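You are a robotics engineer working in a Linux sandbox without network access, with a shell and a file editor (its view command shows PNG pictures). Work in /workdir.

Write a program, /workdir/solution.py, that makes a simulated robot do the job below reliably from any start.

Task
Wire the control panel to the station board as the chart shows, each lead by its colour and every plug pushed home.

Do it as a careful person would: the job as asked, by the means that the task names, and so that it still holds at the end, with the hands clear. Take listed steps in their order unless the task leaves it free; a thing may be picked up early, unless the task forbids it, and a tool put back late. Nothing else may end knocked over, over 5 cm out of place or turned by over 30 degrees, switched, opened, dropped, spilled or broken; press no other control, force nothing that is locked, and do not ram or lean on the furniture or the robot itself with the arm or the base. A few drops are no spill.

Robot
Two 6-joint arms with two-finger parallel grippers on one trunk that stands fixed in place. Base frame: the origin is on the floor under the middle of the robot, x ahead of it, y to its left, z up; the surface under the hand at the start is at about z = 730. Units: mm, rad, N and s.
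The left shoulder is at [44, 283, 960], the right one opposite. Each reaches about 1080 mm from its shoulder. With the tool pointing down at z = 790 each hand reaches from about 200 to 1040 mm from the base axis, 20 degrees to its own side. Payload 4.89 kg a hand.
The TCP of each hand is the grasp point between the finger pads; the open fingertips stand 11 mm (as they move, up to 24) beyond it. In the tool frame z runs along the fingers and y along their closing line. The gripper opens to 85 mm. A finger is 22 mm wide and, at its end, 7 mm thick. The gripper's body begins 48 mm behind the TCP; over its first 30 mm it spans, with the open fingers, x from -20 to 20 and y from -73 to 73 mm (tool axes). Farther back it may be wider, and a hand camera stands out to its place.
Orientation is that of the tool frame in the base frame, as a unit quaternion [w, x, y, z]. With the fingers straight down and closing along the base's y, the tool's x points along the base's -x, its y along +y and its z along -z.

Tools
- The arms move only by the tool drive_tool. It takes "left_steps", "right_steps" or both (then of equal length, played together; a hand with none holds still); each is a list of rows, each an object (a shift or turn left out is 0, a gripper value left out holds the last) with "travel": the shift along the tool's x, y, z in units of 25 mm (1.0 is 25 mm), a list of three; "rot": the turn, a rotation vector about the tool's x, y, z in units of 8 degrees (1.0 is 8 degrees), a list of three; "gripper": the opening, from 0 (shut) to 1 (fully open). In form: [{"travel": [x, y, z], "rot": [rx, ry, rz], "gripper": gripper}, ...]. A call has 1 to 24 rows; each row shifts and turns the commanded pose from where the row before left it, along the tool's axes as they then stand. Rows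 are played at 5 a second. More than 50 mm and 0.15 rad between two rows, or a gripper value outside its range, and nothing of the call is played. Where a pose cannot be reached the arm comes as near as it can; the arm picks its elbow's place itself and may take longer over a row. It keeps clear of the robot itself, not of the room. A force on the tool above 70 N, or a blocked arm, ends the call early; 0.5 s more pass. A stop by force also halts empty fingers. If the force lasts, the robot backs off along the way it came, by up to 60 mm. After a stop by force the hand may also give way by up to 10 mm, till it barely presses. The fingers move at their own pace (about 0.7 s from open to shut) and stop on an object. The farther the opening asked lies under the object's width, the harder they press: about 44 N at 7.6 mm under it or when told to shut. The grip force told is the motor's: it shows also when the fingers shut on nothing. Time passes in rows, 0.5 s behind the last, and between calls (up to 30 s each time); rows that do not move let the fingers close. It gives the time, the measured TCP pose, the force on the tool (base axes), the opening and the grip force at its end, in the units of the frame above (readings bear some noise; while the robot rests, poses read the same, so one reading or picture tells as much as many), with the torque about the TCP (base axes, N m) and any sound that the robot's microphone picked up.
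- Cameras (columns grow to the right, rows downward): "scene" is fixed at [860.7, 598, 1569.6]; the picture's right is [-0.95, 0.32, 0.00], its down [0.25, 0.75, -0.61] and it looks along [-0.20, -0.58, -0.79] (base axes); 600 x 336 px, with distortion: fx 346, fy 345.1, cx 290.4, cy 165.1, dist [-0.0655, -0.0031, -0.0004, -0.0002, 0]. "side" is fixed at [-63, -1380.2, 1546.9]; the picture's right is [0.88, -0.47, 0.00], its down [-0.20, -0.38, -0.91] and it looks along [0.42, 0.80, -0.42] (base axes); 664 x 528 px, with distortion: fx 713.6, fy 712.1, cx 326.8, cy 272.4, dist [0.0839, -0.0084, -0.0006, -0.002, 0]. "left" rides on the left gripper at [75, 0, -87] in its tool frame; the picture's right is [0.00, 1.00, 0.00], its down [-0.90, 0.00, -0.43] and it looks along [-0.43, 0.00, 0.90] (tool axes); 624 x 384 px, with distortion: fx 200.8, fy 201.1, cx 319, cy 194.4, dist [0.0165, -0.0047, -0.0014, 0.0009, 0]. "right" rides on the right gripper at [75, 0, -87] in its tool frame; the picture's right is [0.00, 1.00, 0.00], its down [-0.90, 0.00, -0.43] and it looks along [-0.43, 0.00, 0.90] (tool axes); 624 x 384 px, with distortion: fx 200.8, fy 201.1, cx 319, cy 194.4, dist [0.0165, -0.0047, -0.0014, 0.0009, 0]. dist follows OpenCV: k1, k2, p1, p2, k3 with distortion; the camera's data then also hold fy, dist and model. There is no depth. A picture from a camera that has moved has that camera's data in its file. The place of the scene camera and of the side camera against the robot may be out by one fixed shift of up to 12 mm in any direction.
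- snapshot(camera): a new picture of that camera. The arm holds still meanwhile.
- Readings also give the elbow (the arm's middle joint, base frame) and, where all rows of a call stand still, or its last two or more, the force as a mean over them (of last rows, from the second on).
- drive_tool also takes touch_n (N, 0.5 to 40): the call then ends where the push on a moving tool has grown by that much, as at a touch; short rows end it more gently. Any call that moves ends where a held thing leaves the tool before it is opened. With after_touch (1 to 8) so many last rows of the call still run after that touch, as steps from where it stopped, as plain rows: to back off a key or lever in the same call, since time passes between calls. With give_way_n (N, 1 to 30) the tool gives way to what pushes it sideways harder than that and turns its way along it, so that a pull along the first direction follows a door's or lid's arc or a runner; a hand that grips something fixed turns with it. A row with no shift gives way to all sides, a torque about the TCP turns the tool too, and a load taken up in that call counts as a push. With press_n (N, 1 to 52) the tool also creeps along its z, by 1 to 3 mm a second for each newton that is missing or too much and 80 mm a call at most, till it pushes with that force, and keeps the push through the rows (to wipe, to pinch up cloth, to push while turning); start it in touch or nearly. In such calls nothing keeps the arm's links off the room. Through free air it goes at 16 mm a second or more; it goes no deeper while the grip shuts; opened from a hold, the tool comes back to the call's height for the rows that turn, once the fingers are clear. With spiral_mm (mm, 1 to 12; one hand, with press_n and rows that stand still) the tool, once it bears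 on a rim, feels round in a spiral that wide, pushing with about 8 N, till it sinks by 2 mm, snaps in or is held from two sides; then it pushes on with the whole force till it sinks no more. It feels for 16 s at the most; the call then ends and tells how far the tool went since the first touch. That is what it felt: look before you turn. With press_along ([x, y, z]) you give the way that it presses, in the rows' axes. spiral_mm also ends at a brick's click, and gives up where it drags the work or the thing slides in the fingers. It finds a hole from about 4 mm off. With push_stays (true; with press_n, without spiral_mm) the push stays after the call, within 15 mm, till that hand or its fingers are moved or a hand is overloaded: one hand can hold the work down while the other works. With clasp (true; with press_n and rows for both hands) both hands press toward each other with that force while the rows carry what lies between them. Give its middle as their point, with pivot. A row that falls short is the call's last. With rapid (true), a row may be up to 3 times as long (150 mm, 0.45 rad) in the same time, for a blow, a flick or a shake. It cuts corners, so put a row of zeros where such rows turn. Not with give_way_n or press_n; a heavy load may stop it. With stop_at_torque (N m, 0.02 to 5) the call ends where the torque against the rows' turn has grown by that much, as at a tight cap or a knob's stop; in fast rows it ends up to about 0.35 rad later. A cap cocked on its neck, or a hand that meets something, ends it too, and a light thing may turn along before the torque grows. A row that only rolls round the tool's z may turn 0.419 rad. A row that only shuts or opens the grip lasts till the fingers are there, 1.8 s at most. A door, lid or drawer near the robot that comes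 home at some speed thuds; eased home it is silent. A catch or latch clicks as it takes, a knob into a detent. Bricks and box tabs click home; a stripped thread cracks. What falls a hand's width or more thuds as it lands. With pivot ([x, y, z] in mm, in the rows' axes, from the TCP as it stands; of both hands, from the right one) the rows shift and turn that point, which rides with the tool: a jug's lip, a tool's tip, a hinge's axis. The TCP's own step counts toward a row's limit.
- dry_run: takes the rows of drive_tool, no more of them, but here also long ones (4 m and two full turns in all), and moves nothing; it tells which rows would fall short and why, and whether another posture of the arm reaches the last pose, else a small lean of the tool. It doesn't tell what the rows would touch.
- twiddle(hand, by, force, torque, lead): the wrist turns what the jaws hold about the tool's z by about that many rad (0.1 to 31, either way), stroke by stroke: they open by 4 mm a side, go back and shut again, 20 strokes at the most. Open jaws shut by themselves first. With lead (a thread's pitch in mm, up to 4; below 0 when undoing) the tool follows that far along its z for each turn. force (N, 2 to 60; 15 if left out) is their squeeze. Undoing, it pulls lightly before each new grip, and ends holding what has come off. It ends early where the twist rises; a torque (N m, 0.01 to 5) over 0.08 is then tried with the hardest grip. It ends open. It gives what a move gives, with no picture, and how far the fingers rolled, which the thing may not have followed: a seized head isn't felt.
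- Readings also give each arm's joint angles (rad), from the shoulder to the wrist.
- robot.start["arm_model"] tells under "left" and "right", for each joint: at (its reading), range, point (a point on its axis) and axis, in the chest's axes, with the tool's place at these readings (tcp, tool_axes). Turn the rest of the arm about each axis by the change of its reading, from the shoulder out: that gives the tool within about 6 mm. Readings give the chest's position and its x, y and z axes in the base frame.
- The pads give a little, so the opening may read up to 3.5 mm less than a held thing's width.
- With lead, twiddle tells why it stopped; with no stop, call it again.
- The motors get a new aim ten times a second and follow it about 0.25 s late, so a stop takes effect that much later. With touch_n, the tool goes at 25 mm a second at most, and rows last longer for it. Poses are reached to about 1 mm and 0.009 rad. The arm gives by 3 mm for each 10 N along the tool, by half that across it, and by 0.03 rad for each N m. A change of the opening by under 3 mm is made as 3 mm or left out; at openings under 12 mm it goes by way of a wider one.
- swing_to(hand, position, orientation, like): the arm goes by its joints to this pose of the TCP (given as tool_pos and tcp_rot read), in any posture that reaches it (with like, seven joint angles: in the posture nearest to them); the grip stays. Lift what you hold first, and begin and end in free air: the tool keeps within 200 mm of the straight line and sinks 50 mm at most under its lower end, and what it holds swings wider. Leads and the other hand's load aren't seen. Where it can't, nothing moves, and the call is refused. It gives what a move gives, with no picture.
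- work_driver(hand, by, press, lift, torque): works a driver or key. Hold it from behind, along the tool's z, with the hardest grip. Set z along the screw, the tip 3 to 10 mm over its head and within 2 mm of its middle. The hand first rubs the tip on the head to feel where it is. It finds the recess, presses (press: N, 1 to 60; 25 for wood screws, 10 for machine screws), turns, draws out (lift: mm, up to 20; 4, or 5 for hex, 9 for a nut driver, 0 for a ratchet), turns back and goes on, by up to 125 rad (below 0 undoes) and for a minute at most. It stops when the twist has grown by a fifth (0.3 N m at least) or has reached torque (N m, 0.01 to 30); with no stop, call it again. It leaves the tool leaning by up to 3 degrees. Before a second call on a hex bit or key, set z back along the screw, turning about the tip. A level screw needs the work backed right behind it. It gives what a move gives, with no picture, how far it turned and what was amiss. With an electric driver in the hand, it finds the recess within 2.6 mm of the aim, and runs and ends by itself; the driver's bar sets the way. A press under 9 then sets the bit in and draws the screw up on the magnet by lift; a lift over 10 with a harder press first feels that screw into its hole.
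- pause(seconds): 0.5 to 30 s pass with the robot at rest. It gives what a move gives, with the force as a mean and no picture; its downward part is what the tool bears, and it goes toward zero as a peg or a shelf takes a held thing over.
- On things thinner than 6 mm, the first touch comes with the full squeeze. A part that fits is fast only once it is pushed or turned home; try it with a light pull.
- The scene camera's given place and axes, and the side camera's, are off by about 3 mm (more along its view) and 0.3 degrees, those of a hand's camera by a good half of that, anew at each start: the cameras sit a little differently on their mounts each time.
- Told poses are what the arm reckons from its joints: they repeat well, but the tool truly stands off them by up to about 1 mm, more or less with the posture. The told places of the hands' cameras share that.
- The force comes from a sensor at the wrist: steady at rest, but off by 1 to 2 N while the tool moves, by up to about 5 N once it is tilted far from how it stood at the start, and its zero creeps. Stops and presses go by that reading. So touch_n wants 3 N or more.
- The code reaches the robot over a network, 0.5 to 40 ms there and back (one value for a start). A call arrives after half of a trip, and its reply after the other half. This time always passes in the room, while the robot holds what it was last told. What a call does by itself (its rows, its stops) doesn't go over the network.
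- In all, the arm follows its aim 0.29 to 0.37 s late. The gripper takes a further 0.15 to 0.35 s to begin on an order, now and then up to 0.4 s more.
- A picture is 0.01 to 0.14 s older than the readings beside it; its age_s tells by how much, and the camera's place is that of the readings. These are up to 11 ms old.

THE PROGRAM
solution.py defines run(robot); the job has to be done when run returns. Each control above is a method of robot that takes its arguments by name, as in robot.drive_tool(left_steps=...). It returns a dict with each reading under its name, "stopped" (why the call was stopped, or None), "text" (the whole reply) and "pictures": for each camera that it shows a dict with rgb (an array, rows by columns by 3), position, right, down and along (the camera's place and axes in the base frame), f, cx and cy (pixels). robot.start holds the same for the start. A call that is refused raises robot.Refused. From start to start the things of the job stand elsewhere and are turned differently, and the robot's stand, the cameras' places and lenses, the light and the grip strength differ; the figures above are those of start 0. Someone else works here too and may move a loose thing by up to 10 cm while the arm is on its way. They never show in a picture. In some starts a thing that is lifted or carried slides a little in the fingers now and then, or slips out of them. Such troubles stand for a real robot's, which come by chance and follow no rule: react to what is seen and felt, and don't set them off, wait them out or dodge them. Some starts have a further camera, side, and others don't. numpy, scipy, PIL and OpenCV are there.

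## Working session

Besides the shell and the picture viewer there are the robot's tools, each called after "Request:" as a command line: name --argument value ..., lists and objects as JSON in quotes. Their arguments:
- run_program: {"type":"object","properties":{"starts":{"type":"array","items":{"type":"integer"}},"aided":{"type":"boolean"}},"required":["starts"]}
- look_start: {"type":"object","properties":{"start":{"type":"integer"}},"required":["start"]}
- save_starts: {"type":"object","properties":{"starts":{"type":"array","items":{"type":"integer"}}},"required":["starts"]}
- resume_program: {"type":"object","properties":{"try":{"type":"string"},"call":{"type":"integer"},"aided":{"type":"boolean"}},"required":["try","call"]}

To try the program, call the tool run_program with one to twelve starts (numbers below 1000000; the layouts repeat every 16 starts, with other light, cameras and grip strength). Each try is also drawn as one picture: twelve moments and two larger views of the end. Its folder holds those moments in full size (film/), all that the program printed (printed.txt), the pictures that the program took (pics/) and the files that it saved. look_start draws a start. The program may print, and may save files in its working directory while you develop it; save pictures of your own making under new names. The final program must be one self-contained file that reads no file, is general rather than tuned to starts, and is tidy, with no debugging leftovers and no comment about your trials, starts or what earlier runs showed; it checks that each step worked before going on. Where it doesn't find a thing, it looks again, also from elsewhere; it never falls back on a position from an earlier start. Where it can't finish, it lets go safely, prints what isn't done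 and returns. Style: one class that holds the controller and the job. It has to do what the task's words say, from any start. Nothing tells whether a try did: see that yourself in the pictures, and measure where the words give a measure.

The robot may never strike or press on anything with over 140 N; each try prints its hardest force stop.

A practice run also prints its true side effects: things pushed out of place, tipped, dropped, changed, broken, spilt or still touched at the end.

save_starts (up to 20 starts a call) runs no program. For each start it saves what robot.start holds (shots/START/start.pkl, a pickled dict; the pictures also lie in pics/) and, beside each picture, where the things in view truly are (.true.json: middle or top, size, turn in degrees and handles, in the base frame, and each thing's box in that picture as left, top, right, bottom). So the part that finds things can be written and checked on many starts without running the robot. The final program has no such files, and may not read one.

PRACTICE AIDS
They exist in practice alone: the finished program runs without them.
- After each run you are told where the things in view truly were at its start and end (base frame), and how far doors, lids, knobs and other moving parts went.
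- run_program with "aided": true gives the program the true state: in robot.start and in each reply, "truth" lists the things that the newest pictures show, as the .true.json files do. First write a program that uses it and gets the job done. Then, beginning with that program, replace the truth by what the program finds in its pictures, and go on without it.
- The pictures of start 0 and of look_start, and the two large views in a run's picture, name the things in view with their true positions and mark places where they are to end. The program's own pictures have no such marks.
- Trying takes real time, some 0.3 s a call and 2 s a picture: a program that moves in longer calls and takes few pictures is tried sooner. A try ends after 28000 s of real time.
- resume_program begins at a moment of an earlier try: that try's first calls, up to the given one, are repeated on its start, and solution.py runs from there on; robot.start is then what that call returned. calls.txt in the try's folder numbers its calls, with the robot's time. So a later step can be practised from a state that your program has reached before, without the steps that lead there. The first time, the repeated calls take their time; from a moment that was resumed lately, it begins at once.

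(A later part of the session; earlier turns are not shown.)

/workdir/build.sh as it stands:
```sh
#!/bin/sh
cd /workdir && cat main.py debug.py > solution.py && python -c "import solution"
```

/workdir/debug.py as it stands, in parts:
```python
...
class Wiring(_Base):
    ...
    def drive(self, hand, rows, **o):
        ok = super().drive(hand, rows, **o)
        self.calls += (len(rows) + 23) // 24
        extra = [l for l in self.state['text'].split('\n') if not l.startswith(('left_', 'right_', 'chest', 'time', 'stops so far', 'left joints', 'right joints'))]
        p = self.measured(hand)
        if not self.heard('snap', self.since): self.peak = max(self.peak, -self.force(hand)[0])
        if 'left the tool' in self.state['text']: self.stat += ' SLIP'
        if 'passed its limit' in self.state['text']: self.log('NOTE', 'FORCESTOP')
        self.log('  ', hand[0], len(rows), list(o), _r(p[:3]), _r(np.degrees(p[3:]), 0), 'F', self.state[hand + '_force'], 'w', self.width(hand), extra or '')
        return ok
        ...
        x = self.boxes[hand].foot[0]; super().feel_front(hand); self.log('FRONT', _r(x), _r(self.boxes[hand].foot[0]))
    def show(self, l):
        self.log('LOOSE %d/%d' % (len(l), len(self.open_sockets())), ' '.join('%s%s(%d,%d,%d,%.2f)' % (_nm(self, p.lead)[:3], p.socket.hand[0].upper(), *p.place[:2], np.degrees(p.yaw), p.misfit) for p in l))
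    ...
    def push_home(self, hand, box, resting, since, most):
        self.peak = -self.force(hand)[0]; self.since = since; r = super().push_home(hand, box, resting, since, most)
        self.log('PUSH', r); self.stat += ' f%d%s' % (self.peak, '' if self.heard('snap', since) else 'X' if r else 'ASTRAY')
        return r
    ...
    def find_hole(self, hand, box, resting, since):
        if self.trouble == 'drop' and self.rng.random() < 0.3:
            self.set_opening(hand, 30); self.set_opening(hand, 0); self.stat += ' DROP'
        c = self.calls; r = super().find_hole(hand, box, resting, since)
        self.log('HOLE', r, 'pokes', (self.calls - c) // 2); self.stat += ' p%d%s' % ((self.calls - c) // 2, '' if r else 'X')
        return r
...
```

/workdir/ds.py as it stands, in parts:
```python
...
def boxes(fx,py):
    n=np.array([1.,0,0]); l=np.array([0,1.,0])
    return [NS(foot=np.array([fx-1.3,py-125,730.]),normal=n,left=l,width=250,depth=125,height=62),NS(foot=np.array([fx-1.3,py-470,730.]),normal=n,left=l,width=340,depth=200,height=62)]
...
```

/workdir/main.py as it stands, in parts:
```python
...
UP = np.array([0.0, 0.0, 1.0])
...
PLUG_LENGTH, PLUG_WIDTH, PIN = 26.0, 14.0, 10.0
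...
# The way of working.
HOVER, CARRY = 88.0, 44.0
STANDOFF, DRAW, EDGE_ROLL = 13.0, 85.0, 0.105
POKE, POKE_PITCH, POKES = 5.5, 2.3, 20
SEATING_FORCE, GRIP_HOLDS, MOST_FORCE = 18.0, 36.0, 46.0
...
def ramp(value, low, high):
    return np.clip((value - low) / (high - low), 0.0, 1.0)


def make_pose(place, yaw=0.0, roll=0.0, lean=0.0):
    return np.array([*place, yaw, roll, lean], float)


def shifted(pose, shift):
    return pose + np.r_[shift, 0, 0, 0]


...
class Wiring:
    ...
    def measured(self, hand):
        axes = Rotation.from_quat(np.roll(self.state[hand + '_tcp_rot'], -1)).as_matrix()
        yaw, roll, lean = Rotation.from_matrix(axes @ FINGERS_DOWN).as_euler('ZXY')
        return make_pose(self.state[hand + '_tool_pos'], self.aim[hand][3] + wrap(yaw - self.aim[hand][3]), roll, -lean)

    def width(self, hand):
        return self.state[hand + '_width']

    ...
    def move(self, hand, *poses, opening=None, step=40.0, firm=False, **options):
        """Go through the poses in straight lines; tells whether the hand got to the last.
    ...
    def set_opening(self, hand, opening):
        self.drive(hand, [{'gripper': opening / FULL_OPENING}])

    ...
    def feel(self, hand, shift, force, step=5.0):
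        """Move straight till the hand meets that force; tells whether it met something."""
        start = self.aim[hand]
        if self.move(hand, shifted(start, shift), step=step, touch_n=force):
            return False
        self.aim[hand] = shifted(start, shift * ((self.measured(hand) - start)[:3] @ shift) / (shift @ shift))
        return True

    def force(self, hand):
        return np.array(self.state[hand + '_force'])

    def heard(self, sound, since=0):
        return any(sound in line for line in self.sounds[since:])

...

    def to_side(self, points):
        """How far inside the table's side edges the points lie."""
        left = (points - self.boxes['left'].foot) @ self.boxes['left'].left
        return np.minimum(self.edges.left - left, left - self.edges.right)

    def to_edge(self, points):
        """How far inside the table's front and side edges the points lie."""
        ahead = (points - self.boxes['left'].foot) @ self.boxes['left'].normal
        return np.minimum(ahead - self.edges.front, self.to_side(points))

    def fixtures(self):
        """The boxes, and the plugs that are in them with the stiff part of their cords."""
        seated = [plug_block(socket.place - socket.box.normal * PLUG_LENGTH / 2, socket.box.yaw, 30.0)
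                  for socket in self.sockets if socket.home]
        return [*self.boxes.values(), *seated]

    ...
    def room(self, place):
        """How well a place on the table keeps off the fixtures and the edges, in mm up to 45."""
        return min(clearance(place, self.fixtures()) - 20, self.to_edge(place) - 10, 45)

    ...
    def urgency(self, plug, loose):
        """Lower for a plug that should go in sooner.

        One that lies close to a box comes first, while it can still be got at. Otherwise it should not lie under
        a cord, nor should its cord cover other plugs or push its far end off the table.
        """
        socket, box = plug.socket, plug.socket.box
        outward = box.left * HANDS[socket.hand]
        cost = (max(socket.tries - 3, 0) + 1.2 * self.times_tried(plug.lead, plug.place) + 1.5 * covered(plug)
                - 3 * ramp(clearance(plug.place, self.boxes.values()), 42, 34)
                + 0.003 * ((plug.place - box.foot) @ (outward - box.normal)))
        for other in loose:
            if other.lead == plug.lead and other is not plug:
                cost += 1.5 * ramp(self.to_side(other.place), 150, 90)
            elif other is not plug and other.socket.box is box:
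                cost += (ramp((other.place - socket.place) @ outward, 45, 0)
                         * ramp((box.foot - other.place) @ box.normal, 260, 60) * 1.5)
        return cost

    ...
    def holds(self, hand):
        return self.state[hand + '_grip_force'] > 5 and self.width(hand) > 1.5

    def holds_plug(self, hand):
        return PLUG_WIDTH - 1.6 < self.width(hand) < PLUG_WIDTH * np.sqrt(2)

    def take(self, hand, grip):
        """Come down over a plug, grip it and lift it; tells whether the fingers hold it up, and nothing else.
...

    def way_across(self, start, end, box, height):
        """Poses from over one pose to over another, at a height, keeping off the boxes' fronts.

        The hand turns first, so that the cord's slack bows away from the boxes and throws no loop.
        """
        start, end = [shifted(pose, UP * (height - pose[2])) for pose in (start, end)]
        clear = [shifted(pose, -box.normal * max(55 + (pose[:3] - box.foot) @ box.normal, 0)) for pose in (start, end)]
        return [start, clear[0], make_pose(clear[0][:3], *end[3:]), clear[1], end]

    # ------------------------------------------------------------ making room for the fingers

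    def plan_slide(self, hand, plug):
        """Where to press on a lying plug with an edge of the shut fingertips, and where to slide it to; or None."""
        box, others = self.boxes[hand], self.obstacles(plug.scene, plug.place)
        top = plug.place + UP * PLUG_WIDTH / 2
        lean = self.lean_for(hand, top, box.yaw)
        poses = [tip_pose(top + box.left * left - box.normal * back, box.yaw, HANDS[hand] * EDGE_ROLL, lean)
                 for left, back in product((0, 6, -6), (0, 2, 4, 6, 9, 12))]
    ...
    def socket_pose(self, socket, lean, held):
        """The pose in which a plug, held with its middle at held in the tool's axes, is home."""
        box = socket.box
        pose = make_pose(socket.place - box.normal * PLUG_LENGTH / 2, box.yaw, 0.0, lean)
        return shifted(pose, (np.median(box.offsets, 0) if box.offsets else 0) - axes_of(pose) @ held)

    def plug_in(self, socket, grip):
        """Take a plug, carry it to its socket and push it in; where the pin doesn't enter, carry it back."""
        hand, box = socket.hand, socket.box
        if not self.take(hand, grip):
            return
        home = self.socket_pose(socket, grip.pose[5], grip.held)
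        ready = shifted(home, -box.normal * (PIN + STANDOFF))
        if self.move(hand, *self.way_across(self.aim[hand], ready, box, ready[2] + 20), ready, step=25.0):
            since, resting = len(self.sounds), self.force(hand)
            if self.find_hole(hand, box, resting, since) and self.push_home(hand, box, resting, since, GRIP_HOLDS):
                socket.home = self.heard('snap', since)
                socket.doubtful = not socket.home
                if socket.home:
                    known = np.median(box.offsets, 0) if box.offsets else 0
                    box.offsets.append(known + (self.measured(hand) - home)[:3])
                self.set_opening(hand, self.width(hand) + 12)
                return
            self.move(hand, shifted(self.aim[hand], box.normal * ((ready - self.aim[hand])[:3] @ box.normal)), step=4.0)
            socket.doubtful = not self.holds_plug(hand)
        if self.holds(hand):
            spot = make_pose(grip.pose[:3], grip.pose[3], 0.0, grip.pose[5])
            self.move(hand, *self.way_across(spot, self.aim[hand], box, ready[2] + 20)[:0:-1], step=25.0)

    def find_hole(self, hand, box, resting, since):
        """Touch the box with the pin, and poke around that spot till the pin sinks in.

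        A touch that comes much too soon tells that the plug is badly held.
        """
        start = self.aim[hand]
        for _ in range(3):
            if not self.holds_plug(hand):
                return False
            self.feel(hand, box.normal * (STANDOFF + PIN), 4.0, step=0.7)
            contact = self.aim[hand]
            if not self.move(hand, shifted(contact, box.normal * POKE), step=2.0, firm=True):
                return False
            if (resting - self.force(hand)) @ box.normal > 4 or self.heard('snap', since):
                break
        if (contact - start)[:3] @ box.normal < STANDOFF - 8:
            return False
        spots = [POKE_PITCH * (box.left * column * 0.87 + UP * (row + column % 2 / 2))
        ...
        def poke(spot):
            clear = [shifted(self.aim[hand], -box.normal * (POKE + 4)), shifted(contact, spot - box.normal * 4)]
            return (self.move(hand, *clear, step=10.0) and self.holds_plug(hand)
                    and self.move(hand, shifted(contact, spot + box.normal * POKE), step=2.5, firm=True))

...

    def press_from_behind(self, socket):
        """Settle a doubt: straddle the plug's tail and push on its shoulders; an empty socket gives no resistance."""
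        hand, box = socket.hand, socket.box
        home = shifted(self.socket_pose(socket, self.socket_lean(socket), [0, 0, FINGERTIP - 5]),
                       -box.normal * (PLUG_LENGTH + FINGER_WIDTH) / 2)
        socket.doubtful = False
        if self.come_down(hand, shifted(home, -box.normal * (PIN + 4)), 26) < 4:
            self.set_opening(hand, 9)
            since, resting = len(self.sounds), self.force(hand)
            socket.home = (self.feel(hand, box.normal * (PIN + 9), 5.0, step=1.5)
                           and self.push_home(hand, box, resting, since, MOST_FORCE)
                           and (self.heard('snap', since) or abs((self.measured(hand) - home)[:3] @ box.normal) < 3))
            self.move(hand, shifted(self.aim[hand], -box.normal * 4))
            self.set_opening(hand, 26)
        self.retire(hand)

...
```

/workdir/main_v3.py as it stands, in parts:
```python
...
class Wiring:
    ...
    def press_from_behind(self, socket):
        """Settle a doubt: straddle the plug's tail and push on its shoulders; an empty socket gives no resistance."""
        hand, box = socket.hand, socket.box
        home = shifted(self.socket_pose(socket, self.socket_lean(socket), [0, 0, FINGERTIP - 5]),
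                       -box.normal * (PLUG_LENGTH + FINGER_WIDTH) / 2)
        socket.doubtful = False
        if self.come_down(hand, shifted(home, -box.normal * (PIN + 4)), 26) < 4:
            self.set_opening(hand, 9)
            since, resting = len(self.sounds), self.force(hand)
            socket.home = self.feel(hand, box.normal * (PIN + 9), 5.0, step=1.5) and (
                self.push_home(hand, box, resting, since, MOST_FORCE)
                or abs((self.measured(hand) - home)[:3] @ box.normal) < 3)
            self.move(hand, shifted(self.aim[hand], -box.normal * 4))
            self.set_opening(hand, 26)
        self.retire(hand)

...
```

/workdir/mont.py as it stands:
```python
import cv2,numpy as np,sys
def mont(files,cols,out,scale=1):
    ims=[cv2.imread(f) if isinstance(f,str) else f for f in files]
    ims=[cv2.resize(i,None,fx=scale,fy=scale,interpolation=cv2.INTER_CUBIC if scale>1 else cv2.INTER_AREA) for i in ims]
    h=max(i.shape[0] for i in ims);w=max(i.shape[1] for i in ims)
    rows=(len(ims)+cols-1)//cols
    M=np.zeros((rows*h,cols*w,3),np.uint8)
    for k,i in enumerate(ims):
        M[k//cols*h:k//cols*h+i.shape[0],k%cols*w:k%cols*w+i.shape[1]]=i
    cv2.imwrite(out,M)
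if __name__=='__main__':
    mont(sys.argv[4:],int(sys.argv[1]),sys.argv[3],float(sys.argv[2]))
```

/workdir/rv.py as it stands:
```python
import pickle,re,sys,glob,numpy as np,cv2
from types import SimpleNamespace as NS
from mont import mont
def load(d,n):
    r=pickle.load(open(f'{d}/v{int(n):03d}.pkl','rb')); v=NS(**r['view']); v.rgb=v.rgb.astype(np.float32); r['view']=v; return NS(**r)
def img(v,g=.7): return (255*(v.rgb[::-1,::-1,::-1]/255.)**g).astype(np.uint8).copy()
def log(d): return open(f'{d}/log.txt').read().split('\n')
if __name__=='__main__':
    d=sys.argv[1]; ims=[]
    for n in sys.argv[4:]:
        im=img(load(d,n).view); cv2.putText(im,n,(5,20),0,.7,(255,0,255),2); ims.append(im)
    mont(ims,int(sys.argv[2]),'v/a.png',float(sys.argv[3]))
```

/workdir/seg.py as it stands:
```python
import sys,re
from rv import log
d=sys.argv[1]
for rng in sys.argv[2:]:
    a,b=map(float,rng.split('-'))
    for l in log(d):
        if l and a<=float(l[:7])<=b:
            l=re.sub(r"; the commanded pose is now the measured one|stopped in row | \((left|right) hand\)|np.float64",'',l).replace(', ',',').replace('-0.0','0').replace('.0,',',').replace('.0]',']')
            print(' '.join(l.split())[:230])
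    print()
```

```bash
cd /workdir && python seg.py runs/023_start123 322-341 352-369 | grep -vE "LOOSE|WIRE" | cut -c1-130;  python seg.py runs/023_start123 416-500 | grep -vE "LOOSE|WIRE|look" | cut -c1-100 | awk 'NR>6'; python rv.py runs/023_start123 2 .9 $(python seg.py runs/023_start123 341-380 | grep -oP "look \K\d+(?= left)" | head -4)
```

```text
323.8 c182 l 2 [] [601.5,138.3,818.3] [50,0,0] F [0.6,0.6,0.1] w 30.0
327.1 c183 l 13 ['touch_n'] [602.3,138.1,759.5] [50,0,0] F [0.6,0.8,1.5] w 30.0
328.5 c184 l 1 [] [602.4,137.8,763.6] [50,0,0] F [-1.6,0.1,9.4] w 14.0
331.3 c185 l 11 ['touch_n'] [592.6,138.7,803.1] [50,0,0] F [1.7,0.3,-0.8] w 14.0
336.5 c186 l 23 [] [706.2,323.2,785.1] [-2,-3,0] F [-1,-60.6,-2.5] w 14.0

352.2 c194 l 7 [] [636.2,174.5,817.1] [14,0,0] F [0.4,1.1,0.4] w 30.4
352.2 c195 look 39 left
352.2 c195 GRIP [629.6,172.8,736.8] 15.3 0.01 (0,[625.7,171.7,756.3],[15.3,0,0],30,[-4,0,19.5])
354.6 c196 l 2 [] [626,172.2,818] [15,0,0] F [0.5,0.3,-0.3] w 30.4
358.0 c197 l 14 ['touch_n'] [626,172,757.3] [15,0,0] F [0.3,0.2,0.5] w 30.4
359.4 c198 l 1 [] [626,172,757.3] [15,0,0] F [0.3,0.2,0.7] w 14.0
362.3 c199 l 11 ['touch_n'] [615.6,172.7,800.3] [15,0,0] F [0.3,0.4,-0.6] w 14.0
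366.5 c200 NOTE FORCESTOP
366.5 c200 l 16 [] [692.9,294.1,793.8] [-2,-3,0] F [1.4,-19.3,-3.3] w 14.0 ['14: the force on the tool passed its limit at 96 N (t

425.4 c236 r 1 [] [665.1,-100.4,759.4] [-48,0,0] F [-0.9,0.6,0.2] w 14.0
428.2 c237 r 11 ['touch_n'] [655,-100.3,803.2] [-48,0,0] F [-0.2,0.6,-1.9] w 14.0
432.0 c238 r 16 [] [716.1,-183.9,783] [0,0,0] F [-2.9,5.5,0.6] w 14.0
437.2 c240 r 34 ['touch_n'] [729.3,-183,781.5] [0,0,0] F [-4.8,5.3,0] w 14.0 ["23: the force on the 
438.6 c241 r 4 [] [732,-184.9,782.4] [0,0,-1] F [-12.9,1.6,2.2] w 14.0
438.6 c241 HOLE True pokes 1
439.9 c242 r 3 [] [733.5,-185.2,782.5] [0,0,-1] F [-14.8,3,2.2] w 14.0
441.1 c243 r 3 [] [735.1,-185.1,782.5] [0,0,-1] F [-18.8,2.2,2.7] w 14.0
442.3 c244 r 3 [] [736.7,-185.1,782.4] [0,0,-1] F [-21.2,1.8,3.4] w 14.0
443.5 c245 r 3 [] [737.2,-185.2,782.5] [0,0,-1] F [-26.6,2.3,4.7] w 14.0
444.7 c246 r 3 [] [738.2,-185.3,782.2] [0,0,-2] F [-31.4,0.2,6.2] w 14.0
445.9 c247 r 3 [] [738.7,-185.4,782.1] [0,0,-2] F [-36.5,1.2,8.1] w 14.0
447.1 c248 r 3 [] [739.7,-185.2,781.8] [0,0,-2] F [-42.1,1.6,8.4] w 14.0
448.2 c249 r 2 [] [738.4,-185.3,781.1] [0,0,0] F [-7.1,2,-0.3] w 14.0
448.2 c249 PUSH True
450.2 c250 r 1 [] [739.1,-187.4,781.4] [0,0,-1] F [-1.5,-1.7,-1.3] w 26.1
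450.2 c250 RESULT green board False c0.5 p1 f42X
451.2 c251 r 2 [] [739.5,-185.5,817.8] [0,0,0] F [0.1,0.7,-0.4] w 26.1
453.0 c252 r 6 [] [644.1,-215.1,959.6] [0,0,0] F [-0.1,0.7,-0.6] w 84.6
455.3 c253 r 5 [] [706.2,-184.6,817.1] [0,0,0] F [-0.5,0.1,-0.2] w 25.7
457.7 c254 r 9 ['touch_n'] [706.6,-184.6,779.2] [0,0,0] F [0,0.5,-0.1] w 25.7
458.9 c255 r 1 [] [706.5,-184.5,779.3] [0,0,0] F [0.1,1,-0.2] w 9.8
462.3 c256 r 14 ['touch_n'] [726,-184.8,778.9] [0,0,0] F [-0.6,1.1,-0.4] w 9.8
463.3 c257 r 2 [] [721.9,-185.4,779.2] [0,0,0] F [-0.3,0.9,-0.2] w 9.8
464.5 c258 r 1 [] [721.9,-185.4,779.2] [0,0,0] F [-0.3,1.1,-0.3] w 26.5
465.6 c259 r 2 [] [721.3,-185.1,818.1] [0,0,0] F [-0.2,0.7,-1] w 26.5
467.4 c260 r 6 [] [644,-214.7,959.7] [0,0,0] F [-0.6,0.6,-0.3] w 84.6
467.4 c260 NOTE press green board False
470.2 c263 r 5 [] [697.2,-191.5,817.7] [-7,0,0] F [-0.5,0.3,-0.4] w 30.0
470.2 c264 GRIP [687.6,-191.1,736.7] -7.5 0.03 (0,[683.7,-190.6,756.2],[-7.5,0,0],30,[-4,0,19.5])
471.6 c265 r 2 [] [684.2,-190.6,817.6] [-8,0,0] F [0.1,0.5,-0.2] w 30.0
475.0 c266 r 14 ['touch_n'] [684.2,-190.6,756.8] [-8,0,0] F [-0.6,0.9,0.3] w 30.0
476.2 c267 r 1 [] [684.2,-190.7,756.8] [-8,0,0] F [-0.4,0.6,0.3] w 14.0
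479.0 c268 r 11 ['touch_n'] [674,-190.5,801] [-8,0,0] F [-0.5,0.6,-0.8] w 14.0
481.4 c269 r 9 [] [717.7,-184.4,779.4] [0,0,0] F [0.1,0.4,0] w 14.0
486.2 c271 r 34 ['touch_n'] [731.4,-185.3,780.2] [0,0,0] F [-3.5,-0.6,0.9] w 14.0 ["21: the force on
487.6 c272 r 4 [] [734.6,-185.3,780] [0,0,0] F [-7.7,-2.6,0.4] w 14.0
487.6 c272 HOLE True pokes 1
488.8 c273 r 3 [] [735.9,-185.2,780.1] [0,0,-1] F [-11.1,-0.6,1.2] w 14.0
490.0 c274 r 3 [] [737,-185.2,780.1] [0,0,-1] F [-16.1,-1.3,1.6] w 14.0
491.2 c275 r 3 [] [738.3,-185.1,780] [0,0,-1] F [-18.7,-0.4,2.5] w 14.0
492.4 c276 r 3 [] [739.4,-185,780.3] [0,0,-1] F [-19.6,-1.3,3.1] w 14.0
493.7 c277 r 3 [] [741,-185,780.2] [0,0,-1] F [-25.7,-2.1,5] w 14.0 ['heard: snap']
494.7 c278 r 2 [] [740.2,-185.2,779.8] [0,0,0] F [-4,0.9,-0.5] w 14.0
494.7 c278 PUSH True
495.9 c279 r 1 [] [740.5,-186,779.7] [0,0,0] F [-1.9,-1.7,-1.1] w 26.1
495.9 c279 RESULT green board True c0.0 p1 f19 [0.4,0.8,-0.2]
496.9 c280 r 2 [] [740.4,-185,817.2] [0,0,0] F [-1,1.2,-1.2] w 26.1
498.7 c281 r 6 [] [643.8,-214.9,959.6] [0,0,0] F [0,0.9,-0.7] w 85.0
```

View /workdir/v/a.png

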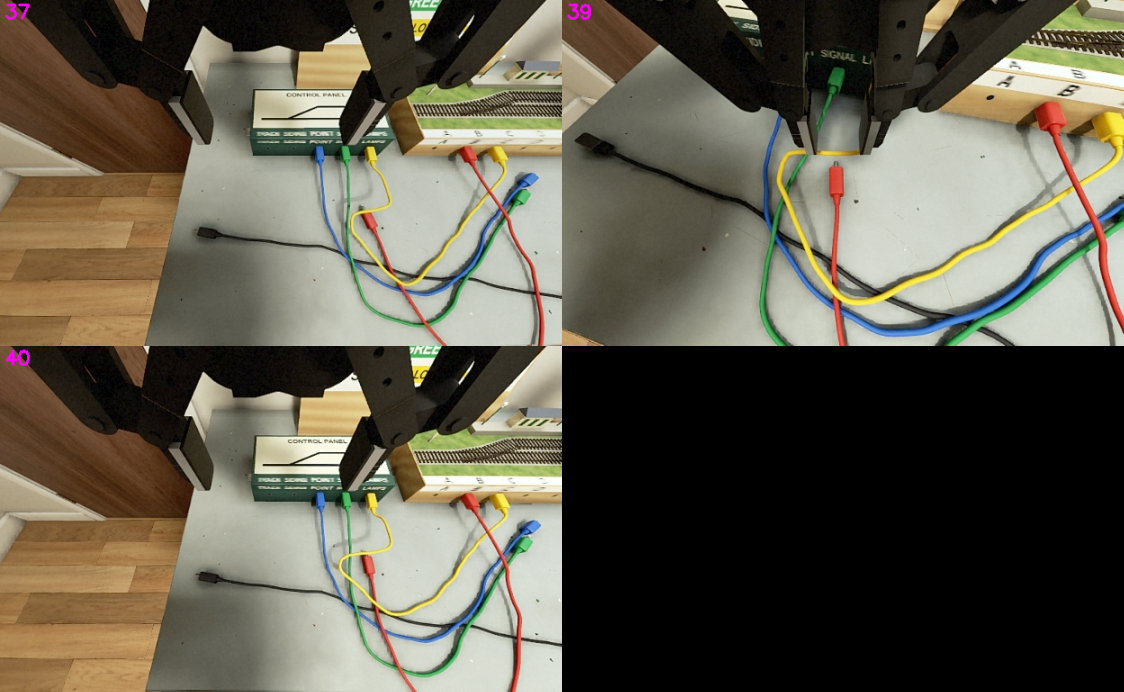

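```bash
cd /workdir
python - <<'EOF'
import re,glob,numpy as np
from rv import log
R=[]
for d in glob.glob('runs/02[23]_*'):
    P=None
    for l in log(d):
        m=re.match(r'\s*[\d.]+ c\d+\s+[lr] \d+ \[[^\]]*\] \[([-\d.]+), ([-\d.]+), ([-\d.]+)\].* F \[([-\d.]+)',l)
        if m: last=(float(m[1]),-float(m[4]),'snap' in l); P is not None and P.append(last)
        if 'HOLE True' in l: P=[last]
        if 'PUSH' in l and P:
            if any(p[2] for p in P) and len(P)>2: R.append((round(P[-2][0]-P[-3][0],1),P[-2][1],P[-2][2]))
            P=None
R=np.array(R); print(len(R),'last advance pct',np.percentile(R[:,0],[5,25,50,75,90,97]),'snap in last step',R[:,2].sum()); print(R[R[:,2]>0][:,:2].tolist())
EOF
python seg.py runs/023_start119 295-339 | grep -vE "LOOSE|WIRE" | cut -c1-110 | awk 'NR==1||NR==2||NR==3||/ r [4-9] | r [1-9][0-9] |GRIP|HOLE/ || NR>22' | cut -d' ' -f1,3-; python seg.py runs/023_start112 452-472 | grep -vE "LOOSE|WIRE" | cut -c1-110| cut -d' ' -f1,3-
```

```text
146 last advance pct [0.    0.1   0.2   0.7   1.65  3.665] snap in last step 16.0
[[3.6, 18.9], [3.8, 19.4], [1.7, 21.1], [2.2, 17.6], [1.4, 21.0], [3.5, 18.7], [3.9, 18.0], [2.7, 18.7], [3.7, 18.7], [1.8, 19.4], [3.7, 20.1], [1.6, 25.7], [1.2, 36.1], [4.0, 21.9], [1.8, 18.9], [1.9, 19.2]]
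297.4 r 13 [] [621.4,-40.7,818.4] [-82,0,0] F [-0.5,-0.2,0.5] w 30.4
297.4 look 29 right
297.4 GRIP [621.1,-30,736.8] -83.0 0.0 (0,[620.6,-26,756.3],[-83,0,0],30,[-4,0,19.5])
302.6 r 14 ['touch_n'] [620.2,-25.6,757.1] [-83,0,0] F [-0.4,0.5,0.7] w 30.4
307.0 r 11 ['touch_n'] [610.1,-26.5,801.2] [-83,0,0] F [0.3,0.2,0.1] w 13.9
312.3 r 23 [] [714.3,79.9,779.6] [0,0,0] F [-0.9,0.3,0.2] w 13.9
319.6 r 34 ['touch_n'] [731.8,79.8,780.2] [0,0,0] F [-0.6,1,0.1] w 13.9 ["6: the force on the tool change
321.2 r 4 [] [733,79.7,780.4] [0,0,-1] F [-12.2,-2.2,2.2] w 13.9
324.2 r 5 [] [733.1,79.8,780] [0,0,0] F [-12.9,-3.3,7.3] w 13.9
327.3 r 5 [] [732.9,80,781.4] [0,0,-1] F [-12,-2,2.2] w 13.9
330.3 r 5 [] [728.8,78.2,778.5] [0,0,-1] F [-26.5,-4.1,5.6] w 13.9
333.4 r 5 [] [729.1,79.9,777.8] [0,0,-1] F [-27.1,-4.1,5.1] w 13.9
333.4 HOLE True pokes 5
338.4 r 2 [] [731.3,79.9,775.3] [0,0,0] F [-1.7,-0.1,-0.3] w 13.9
338.4 PUSH True

452.7 l 2 [] [647.7,180.9,818] [56,0,0] F [0.5,0.6,-0.1] w 30.5
455.9 l 13 ['touch_n'] [647.7,181,759.2] [56,0,0] F [0.3,0.4,0.9] w 30.5
457.6 l 1 [] [647.3,181,760.1] [56,0,0] F [-2.1,0.2,2.7] w 13.9
460.4 l 11 ['touch_n'] [638.6,180.3,802.1] [56,0,0] F [1.7,0.8,-1.8] w 13.9
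464.3 l 16 [] [714.6,153.1,783.4] [0,0,0] F [-7.4,0.8,1] w 13.9
466.0 l 34 ['touch_n'] [715.8,152.6,782.6] [0,0,0] F [-0.7,0.3,0.4] w 13.9 ["6: the force on the tool cha
467.4 l 4 [] [716.9,153.3,781.8] [0,0,-1] F [-12.1,-0.4,-1.3] w 13.9
467.4 HOLE False pokes 1
468.7 l 3 [] [716,153.2,783.1] [0,0,0] F [-0.2,0.4,0.2] w 13.9
```

```bash
cd /workdir && python - <<'EOF'
s=open('main.py').read()
def rep(a,b,n=1):
    global s
    assert s.count(a)==n,(a,s.count(a))
    s=s.replace(a,b)
# edges: back to one function
a=s.index('    def to_side(self'); b=s.index('    def fixtures(self')
s=s[:a]+'''    def to_edge(self, points):
        """How far inside the table's front and side edges the points lie."""
        box = self.boxes['left']
        ahead, left = (points - box.foot) @ box.normal, (points - box.foot) @ box.left
        return np.minimum(ahead - self.edges.front, np.minimum(self.edges.left - left, left - self.edges.right))

'''+s[b:]
rep('''                cost += 1.5 * ramp(self.to_side(other.place), 150, 90)
''','''                squeeze = np.linalg.norm(plug.place - other.place) - np.linalg.norm(socket.place - other.place)
                cost += 1.5 * ramp(0.35 * squeeze - self.to_edge(other.place), -50, 30)
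''')
a=s.index('    def way_across(self'); b=s.index('    # ------------------------------------------------------------ making room')
s=s[:a]+'''    def way_across(self, start, end, box, height):
        """Poses from over one pose to over another, at a height, in a lane along the boxes' fronts.

        The hand turns on its way into that lane, so that the cord's slack bows away from the boxes, throws no
        loop and stays on the table.
        """
        start, end = [shifted(pose, UP * (height - pose[2])) for pose in (start, end)]
        backs = [(box.foot - pose[:3]) @ box.normal for pose in (start, end)]
        lane = [make_pose(pose[:3] + box.normal * (back - np.clip(back, *LANE)), *end[3:])
                for pose, back in zip((start, end), backs)]
        return [start, *lane, end]

'''+s[b:]
rep("HOVER, CARRY = 88.0, 44.0\n","HOVER, CARRY, LANE = 88.0, 44.0, (55.0, 100.0)\n")
a=s.index('    def plug_in(self, socket, grip):'); b=s.index('    def press_from_behind(self')
s=s[:a]+'''    def plug_in(self, socket, grip):
        """Take a plug, carry it to its socket and push it in; if its cord snags or its pin misses, carry it back."""
        hand, box = socket.hand, socket.box
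        if not self.take(hand, grip):
            return
        home = self.socket_pose(socket, grip.pose[5], grip.held)
        ready = shifted(home, -box.normal * (PIN + STANDOFF))
        height, pull = ready[2] + 20, min(12.0 + 4 * socket.tries, 30.0)
        if self.move(hand, *self.way_across(self.aim[hand], ready, box, height), ready, step=25.0, touch_n=pull):
            since, resting = len(self.sounds), self.force(hand)
            if self.find_hole(hand, box, resting, since):
                socket.home = self.push_home(hand, box, resting, since, GRIP_HOLDS)
                if socket.home:
                    known = np.median(box.offsets, 0) if box.offsets else 0
                    box.offsets.append(known + (self.measured(hand) - home)[:3])
                if socket.home or self.sticks(hand, box):
                    socket.doubtful = not socket.home
                    self.set_opening(hand, self.width(hand) + 12)
                    return
            self.move(hand, shifted(self.aim[hand], box.normal * ((ready - self.aim[hand])[:3] @ box.normal)), step=4.0)
            socket.doubtful = not self.holds_plug(hand)
        if self.holds(hand):
            spot = make_pose(grip.pose[:3], grip.pose[3], 0.0, grip.pose[5])
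            back = self.way_across(self.aim[hand], spot, box, height)
            self.move(hand, *back[:3 if self.room(spot[:3]) < 30 else 4], step=25.0, touch_n=30.0)

    def find_hole(self, hand, box, resting, since):
        """Touch the box with the pin, and poke around that spot till the pin sinks in deeper than elsewhere.

        A touch that comes much too soon tells that the plug is badly held.
        """
        start = self.aim[hand]
        for _ in range(3):
            if not self.holds_plug(hand):
                return False
            self.feel(hand, box.normal * (STANDOFF + PIN), 4.0, step=0.7)
            contact = self.aim[hand]
            if not self.move(hand, shifted(contact, box.normal * POKE), step=2.0, firm=True):
                return False
            if (resting - self.force(hand)) @ box.normal > 4 or self.heard('snap', since):
                break
        if (contact - start)[:3] @ box.normal < STANDOFF - 8:
            return False
        spots = [POKE_PITCH * (box.left * column * 0.87 + UP * (row + column % 2 / 2))
                 for column, row in product(range(-3, 4), range(-4, 4)) if column or row]
        spots.sort(key=lambda spot: np.hypot(spot @ box.left * (1.7 if box.offsets else 1.05), spot[2]))
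        pokes, face = [], 0.4
        for _ in range(POKES):
            reached = (self.measured(hand) - contact)[:3]
            depth = reached @ box.normal
            face = min(face, depth)
            if self.heard('snap', since) or depth > face + 1.2:
                return True
            pokes = sorted(pokes + [(depth, reached - box.normal * depth)], key=lambda poke: poke[0])
            spot = pokes.pop()[1] if pokes[-1][0] > face + 1.2 else spots.pop(0)
            clear = [shifted(self.aim[hand], -box.normal * (POKE + 4)), shifted(contact, spot - box.normal * 4)]
            if not (self.move(hand, *clear, step=10.0) and self.holds_plug(hand)
                    and self.move(hand, shifted(contact, spot + box.normal * POKE), step=2.5, firm=True)):
                break
        return False

    def push_home(self, hand, box, resting, since, most):
        """Push straight on, step by step, till the plug has snapped in and goes no farther; then ease off."""
        advance = np.inf
        for _ in range(10):
            before, push = self.measured(hand), (resting - self.force(hand)) @ box.normal
            if push > most or (self.heard('snap', since) and push > SEATING_FORCE and advance < 0.8):
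                break
            yielded = (before - self.aim[hand])[:3]
            sideways = yielded - box.normal * (yielded @ box.normal)
            if not self.move(hand, shifted(self.aim[hand], box.normal * 2.5 + sideways * 0.7), step=1.5, firm=True):
                break
            advance = (self.measured(hand) - before)[:3] @ box.normal
        self.move(hand, make_pose(self.measured(hand)[:3], *self.aim[hand][3:]), firm=True)
        return self.heard('snap', since)

    def sticks(self, hand, box):
        """Whether the pin of the held plug is in a hole, which then resists a small move to either side."""
        middle, forces = self.aim[hand], []
        for side in (2.5, -2.5, 0.0):
            self.move(hand, shifted(middle, box.left * side), firm=True)
            forces.append(self.force(hand) @ box.left)
        return forces[1] - forces[0] > 9

'''+s[b:]
rep('''            socket.home = (self.feel(hand, box.normal * (PIN + 9), 5.0, step=1.5)
                           and self.push_home(hand, box, resting, since, MOST_FORCE)
                           and (self.heard('snap', since) or abs((self.measured(hand) - home)[:3] @ box.normal) < 3))
''','''            socket.home = self.feel(hand, box.normal * (PIN + 9), 5.0, step=1.5) and (
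                self.push_home(hand, box, resting, since, MOST_FORCE)
                or abs((self.measured(hand) - home)[:3] @ box.normal) < 3)
''')
open('main.py','w').write(s)
d=open('debug.py').read()
d=d.replace("'' if self.heard('snap', since) else 'X' if r else 'ASTRAY'","'' if r else 'X'")
d=d.replace("    def show(self, l):","    def sticks(self, hand, box):\n        r = super().sticks(hand, box); self.stat += ' sticks' if r else ' loose'; return r\n    def show(self, l):")
d=d.replace("        if 'left the tool' in","        if o.get('touch_n', 0) >= 12 and not ok: self.stat += ' SNAG%d' % o['touch_n']\n        if 'left the tool' in")
open('debug.py','w').write(d)
EOF
awk 'length>120{print FILENAME":"FNR": "$0}' main.py; ./build.sh
```

```text
(no output)
```

```bash
cd /workdir && ls && wc -l main.py debug.py solution.py
```

```text
b1.py
b2.py
base.py
build.sh
debug.py
drift.py
ds.py
e1.py
e2.py
e3.py
e4.py
e5.py
e6.py
e7.py
e8.py
edge.py
geo.py
i1.py
inhand.py
lay.py
m0.py
m0.res
m1.py
m1.res
m2.py
m2.res
main.py
main_v1.py
main_v2.py
main_v3.py
miss.py
mont.py
off.py
pics
pk.py
pz.py
resume.py
runs
rv.py
seg.py
shots
solution.py
start0
summ.py
t1.py
t2.py
t3.py
t4.py
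t5.py
t6.py
t7.py
top.py
v
vis1.py
vis2.py
vis3.py
wander.py
x1.py
x2.py
  1225 main.py
    93 debug.py
  1318 solution.py
  2636 total
```

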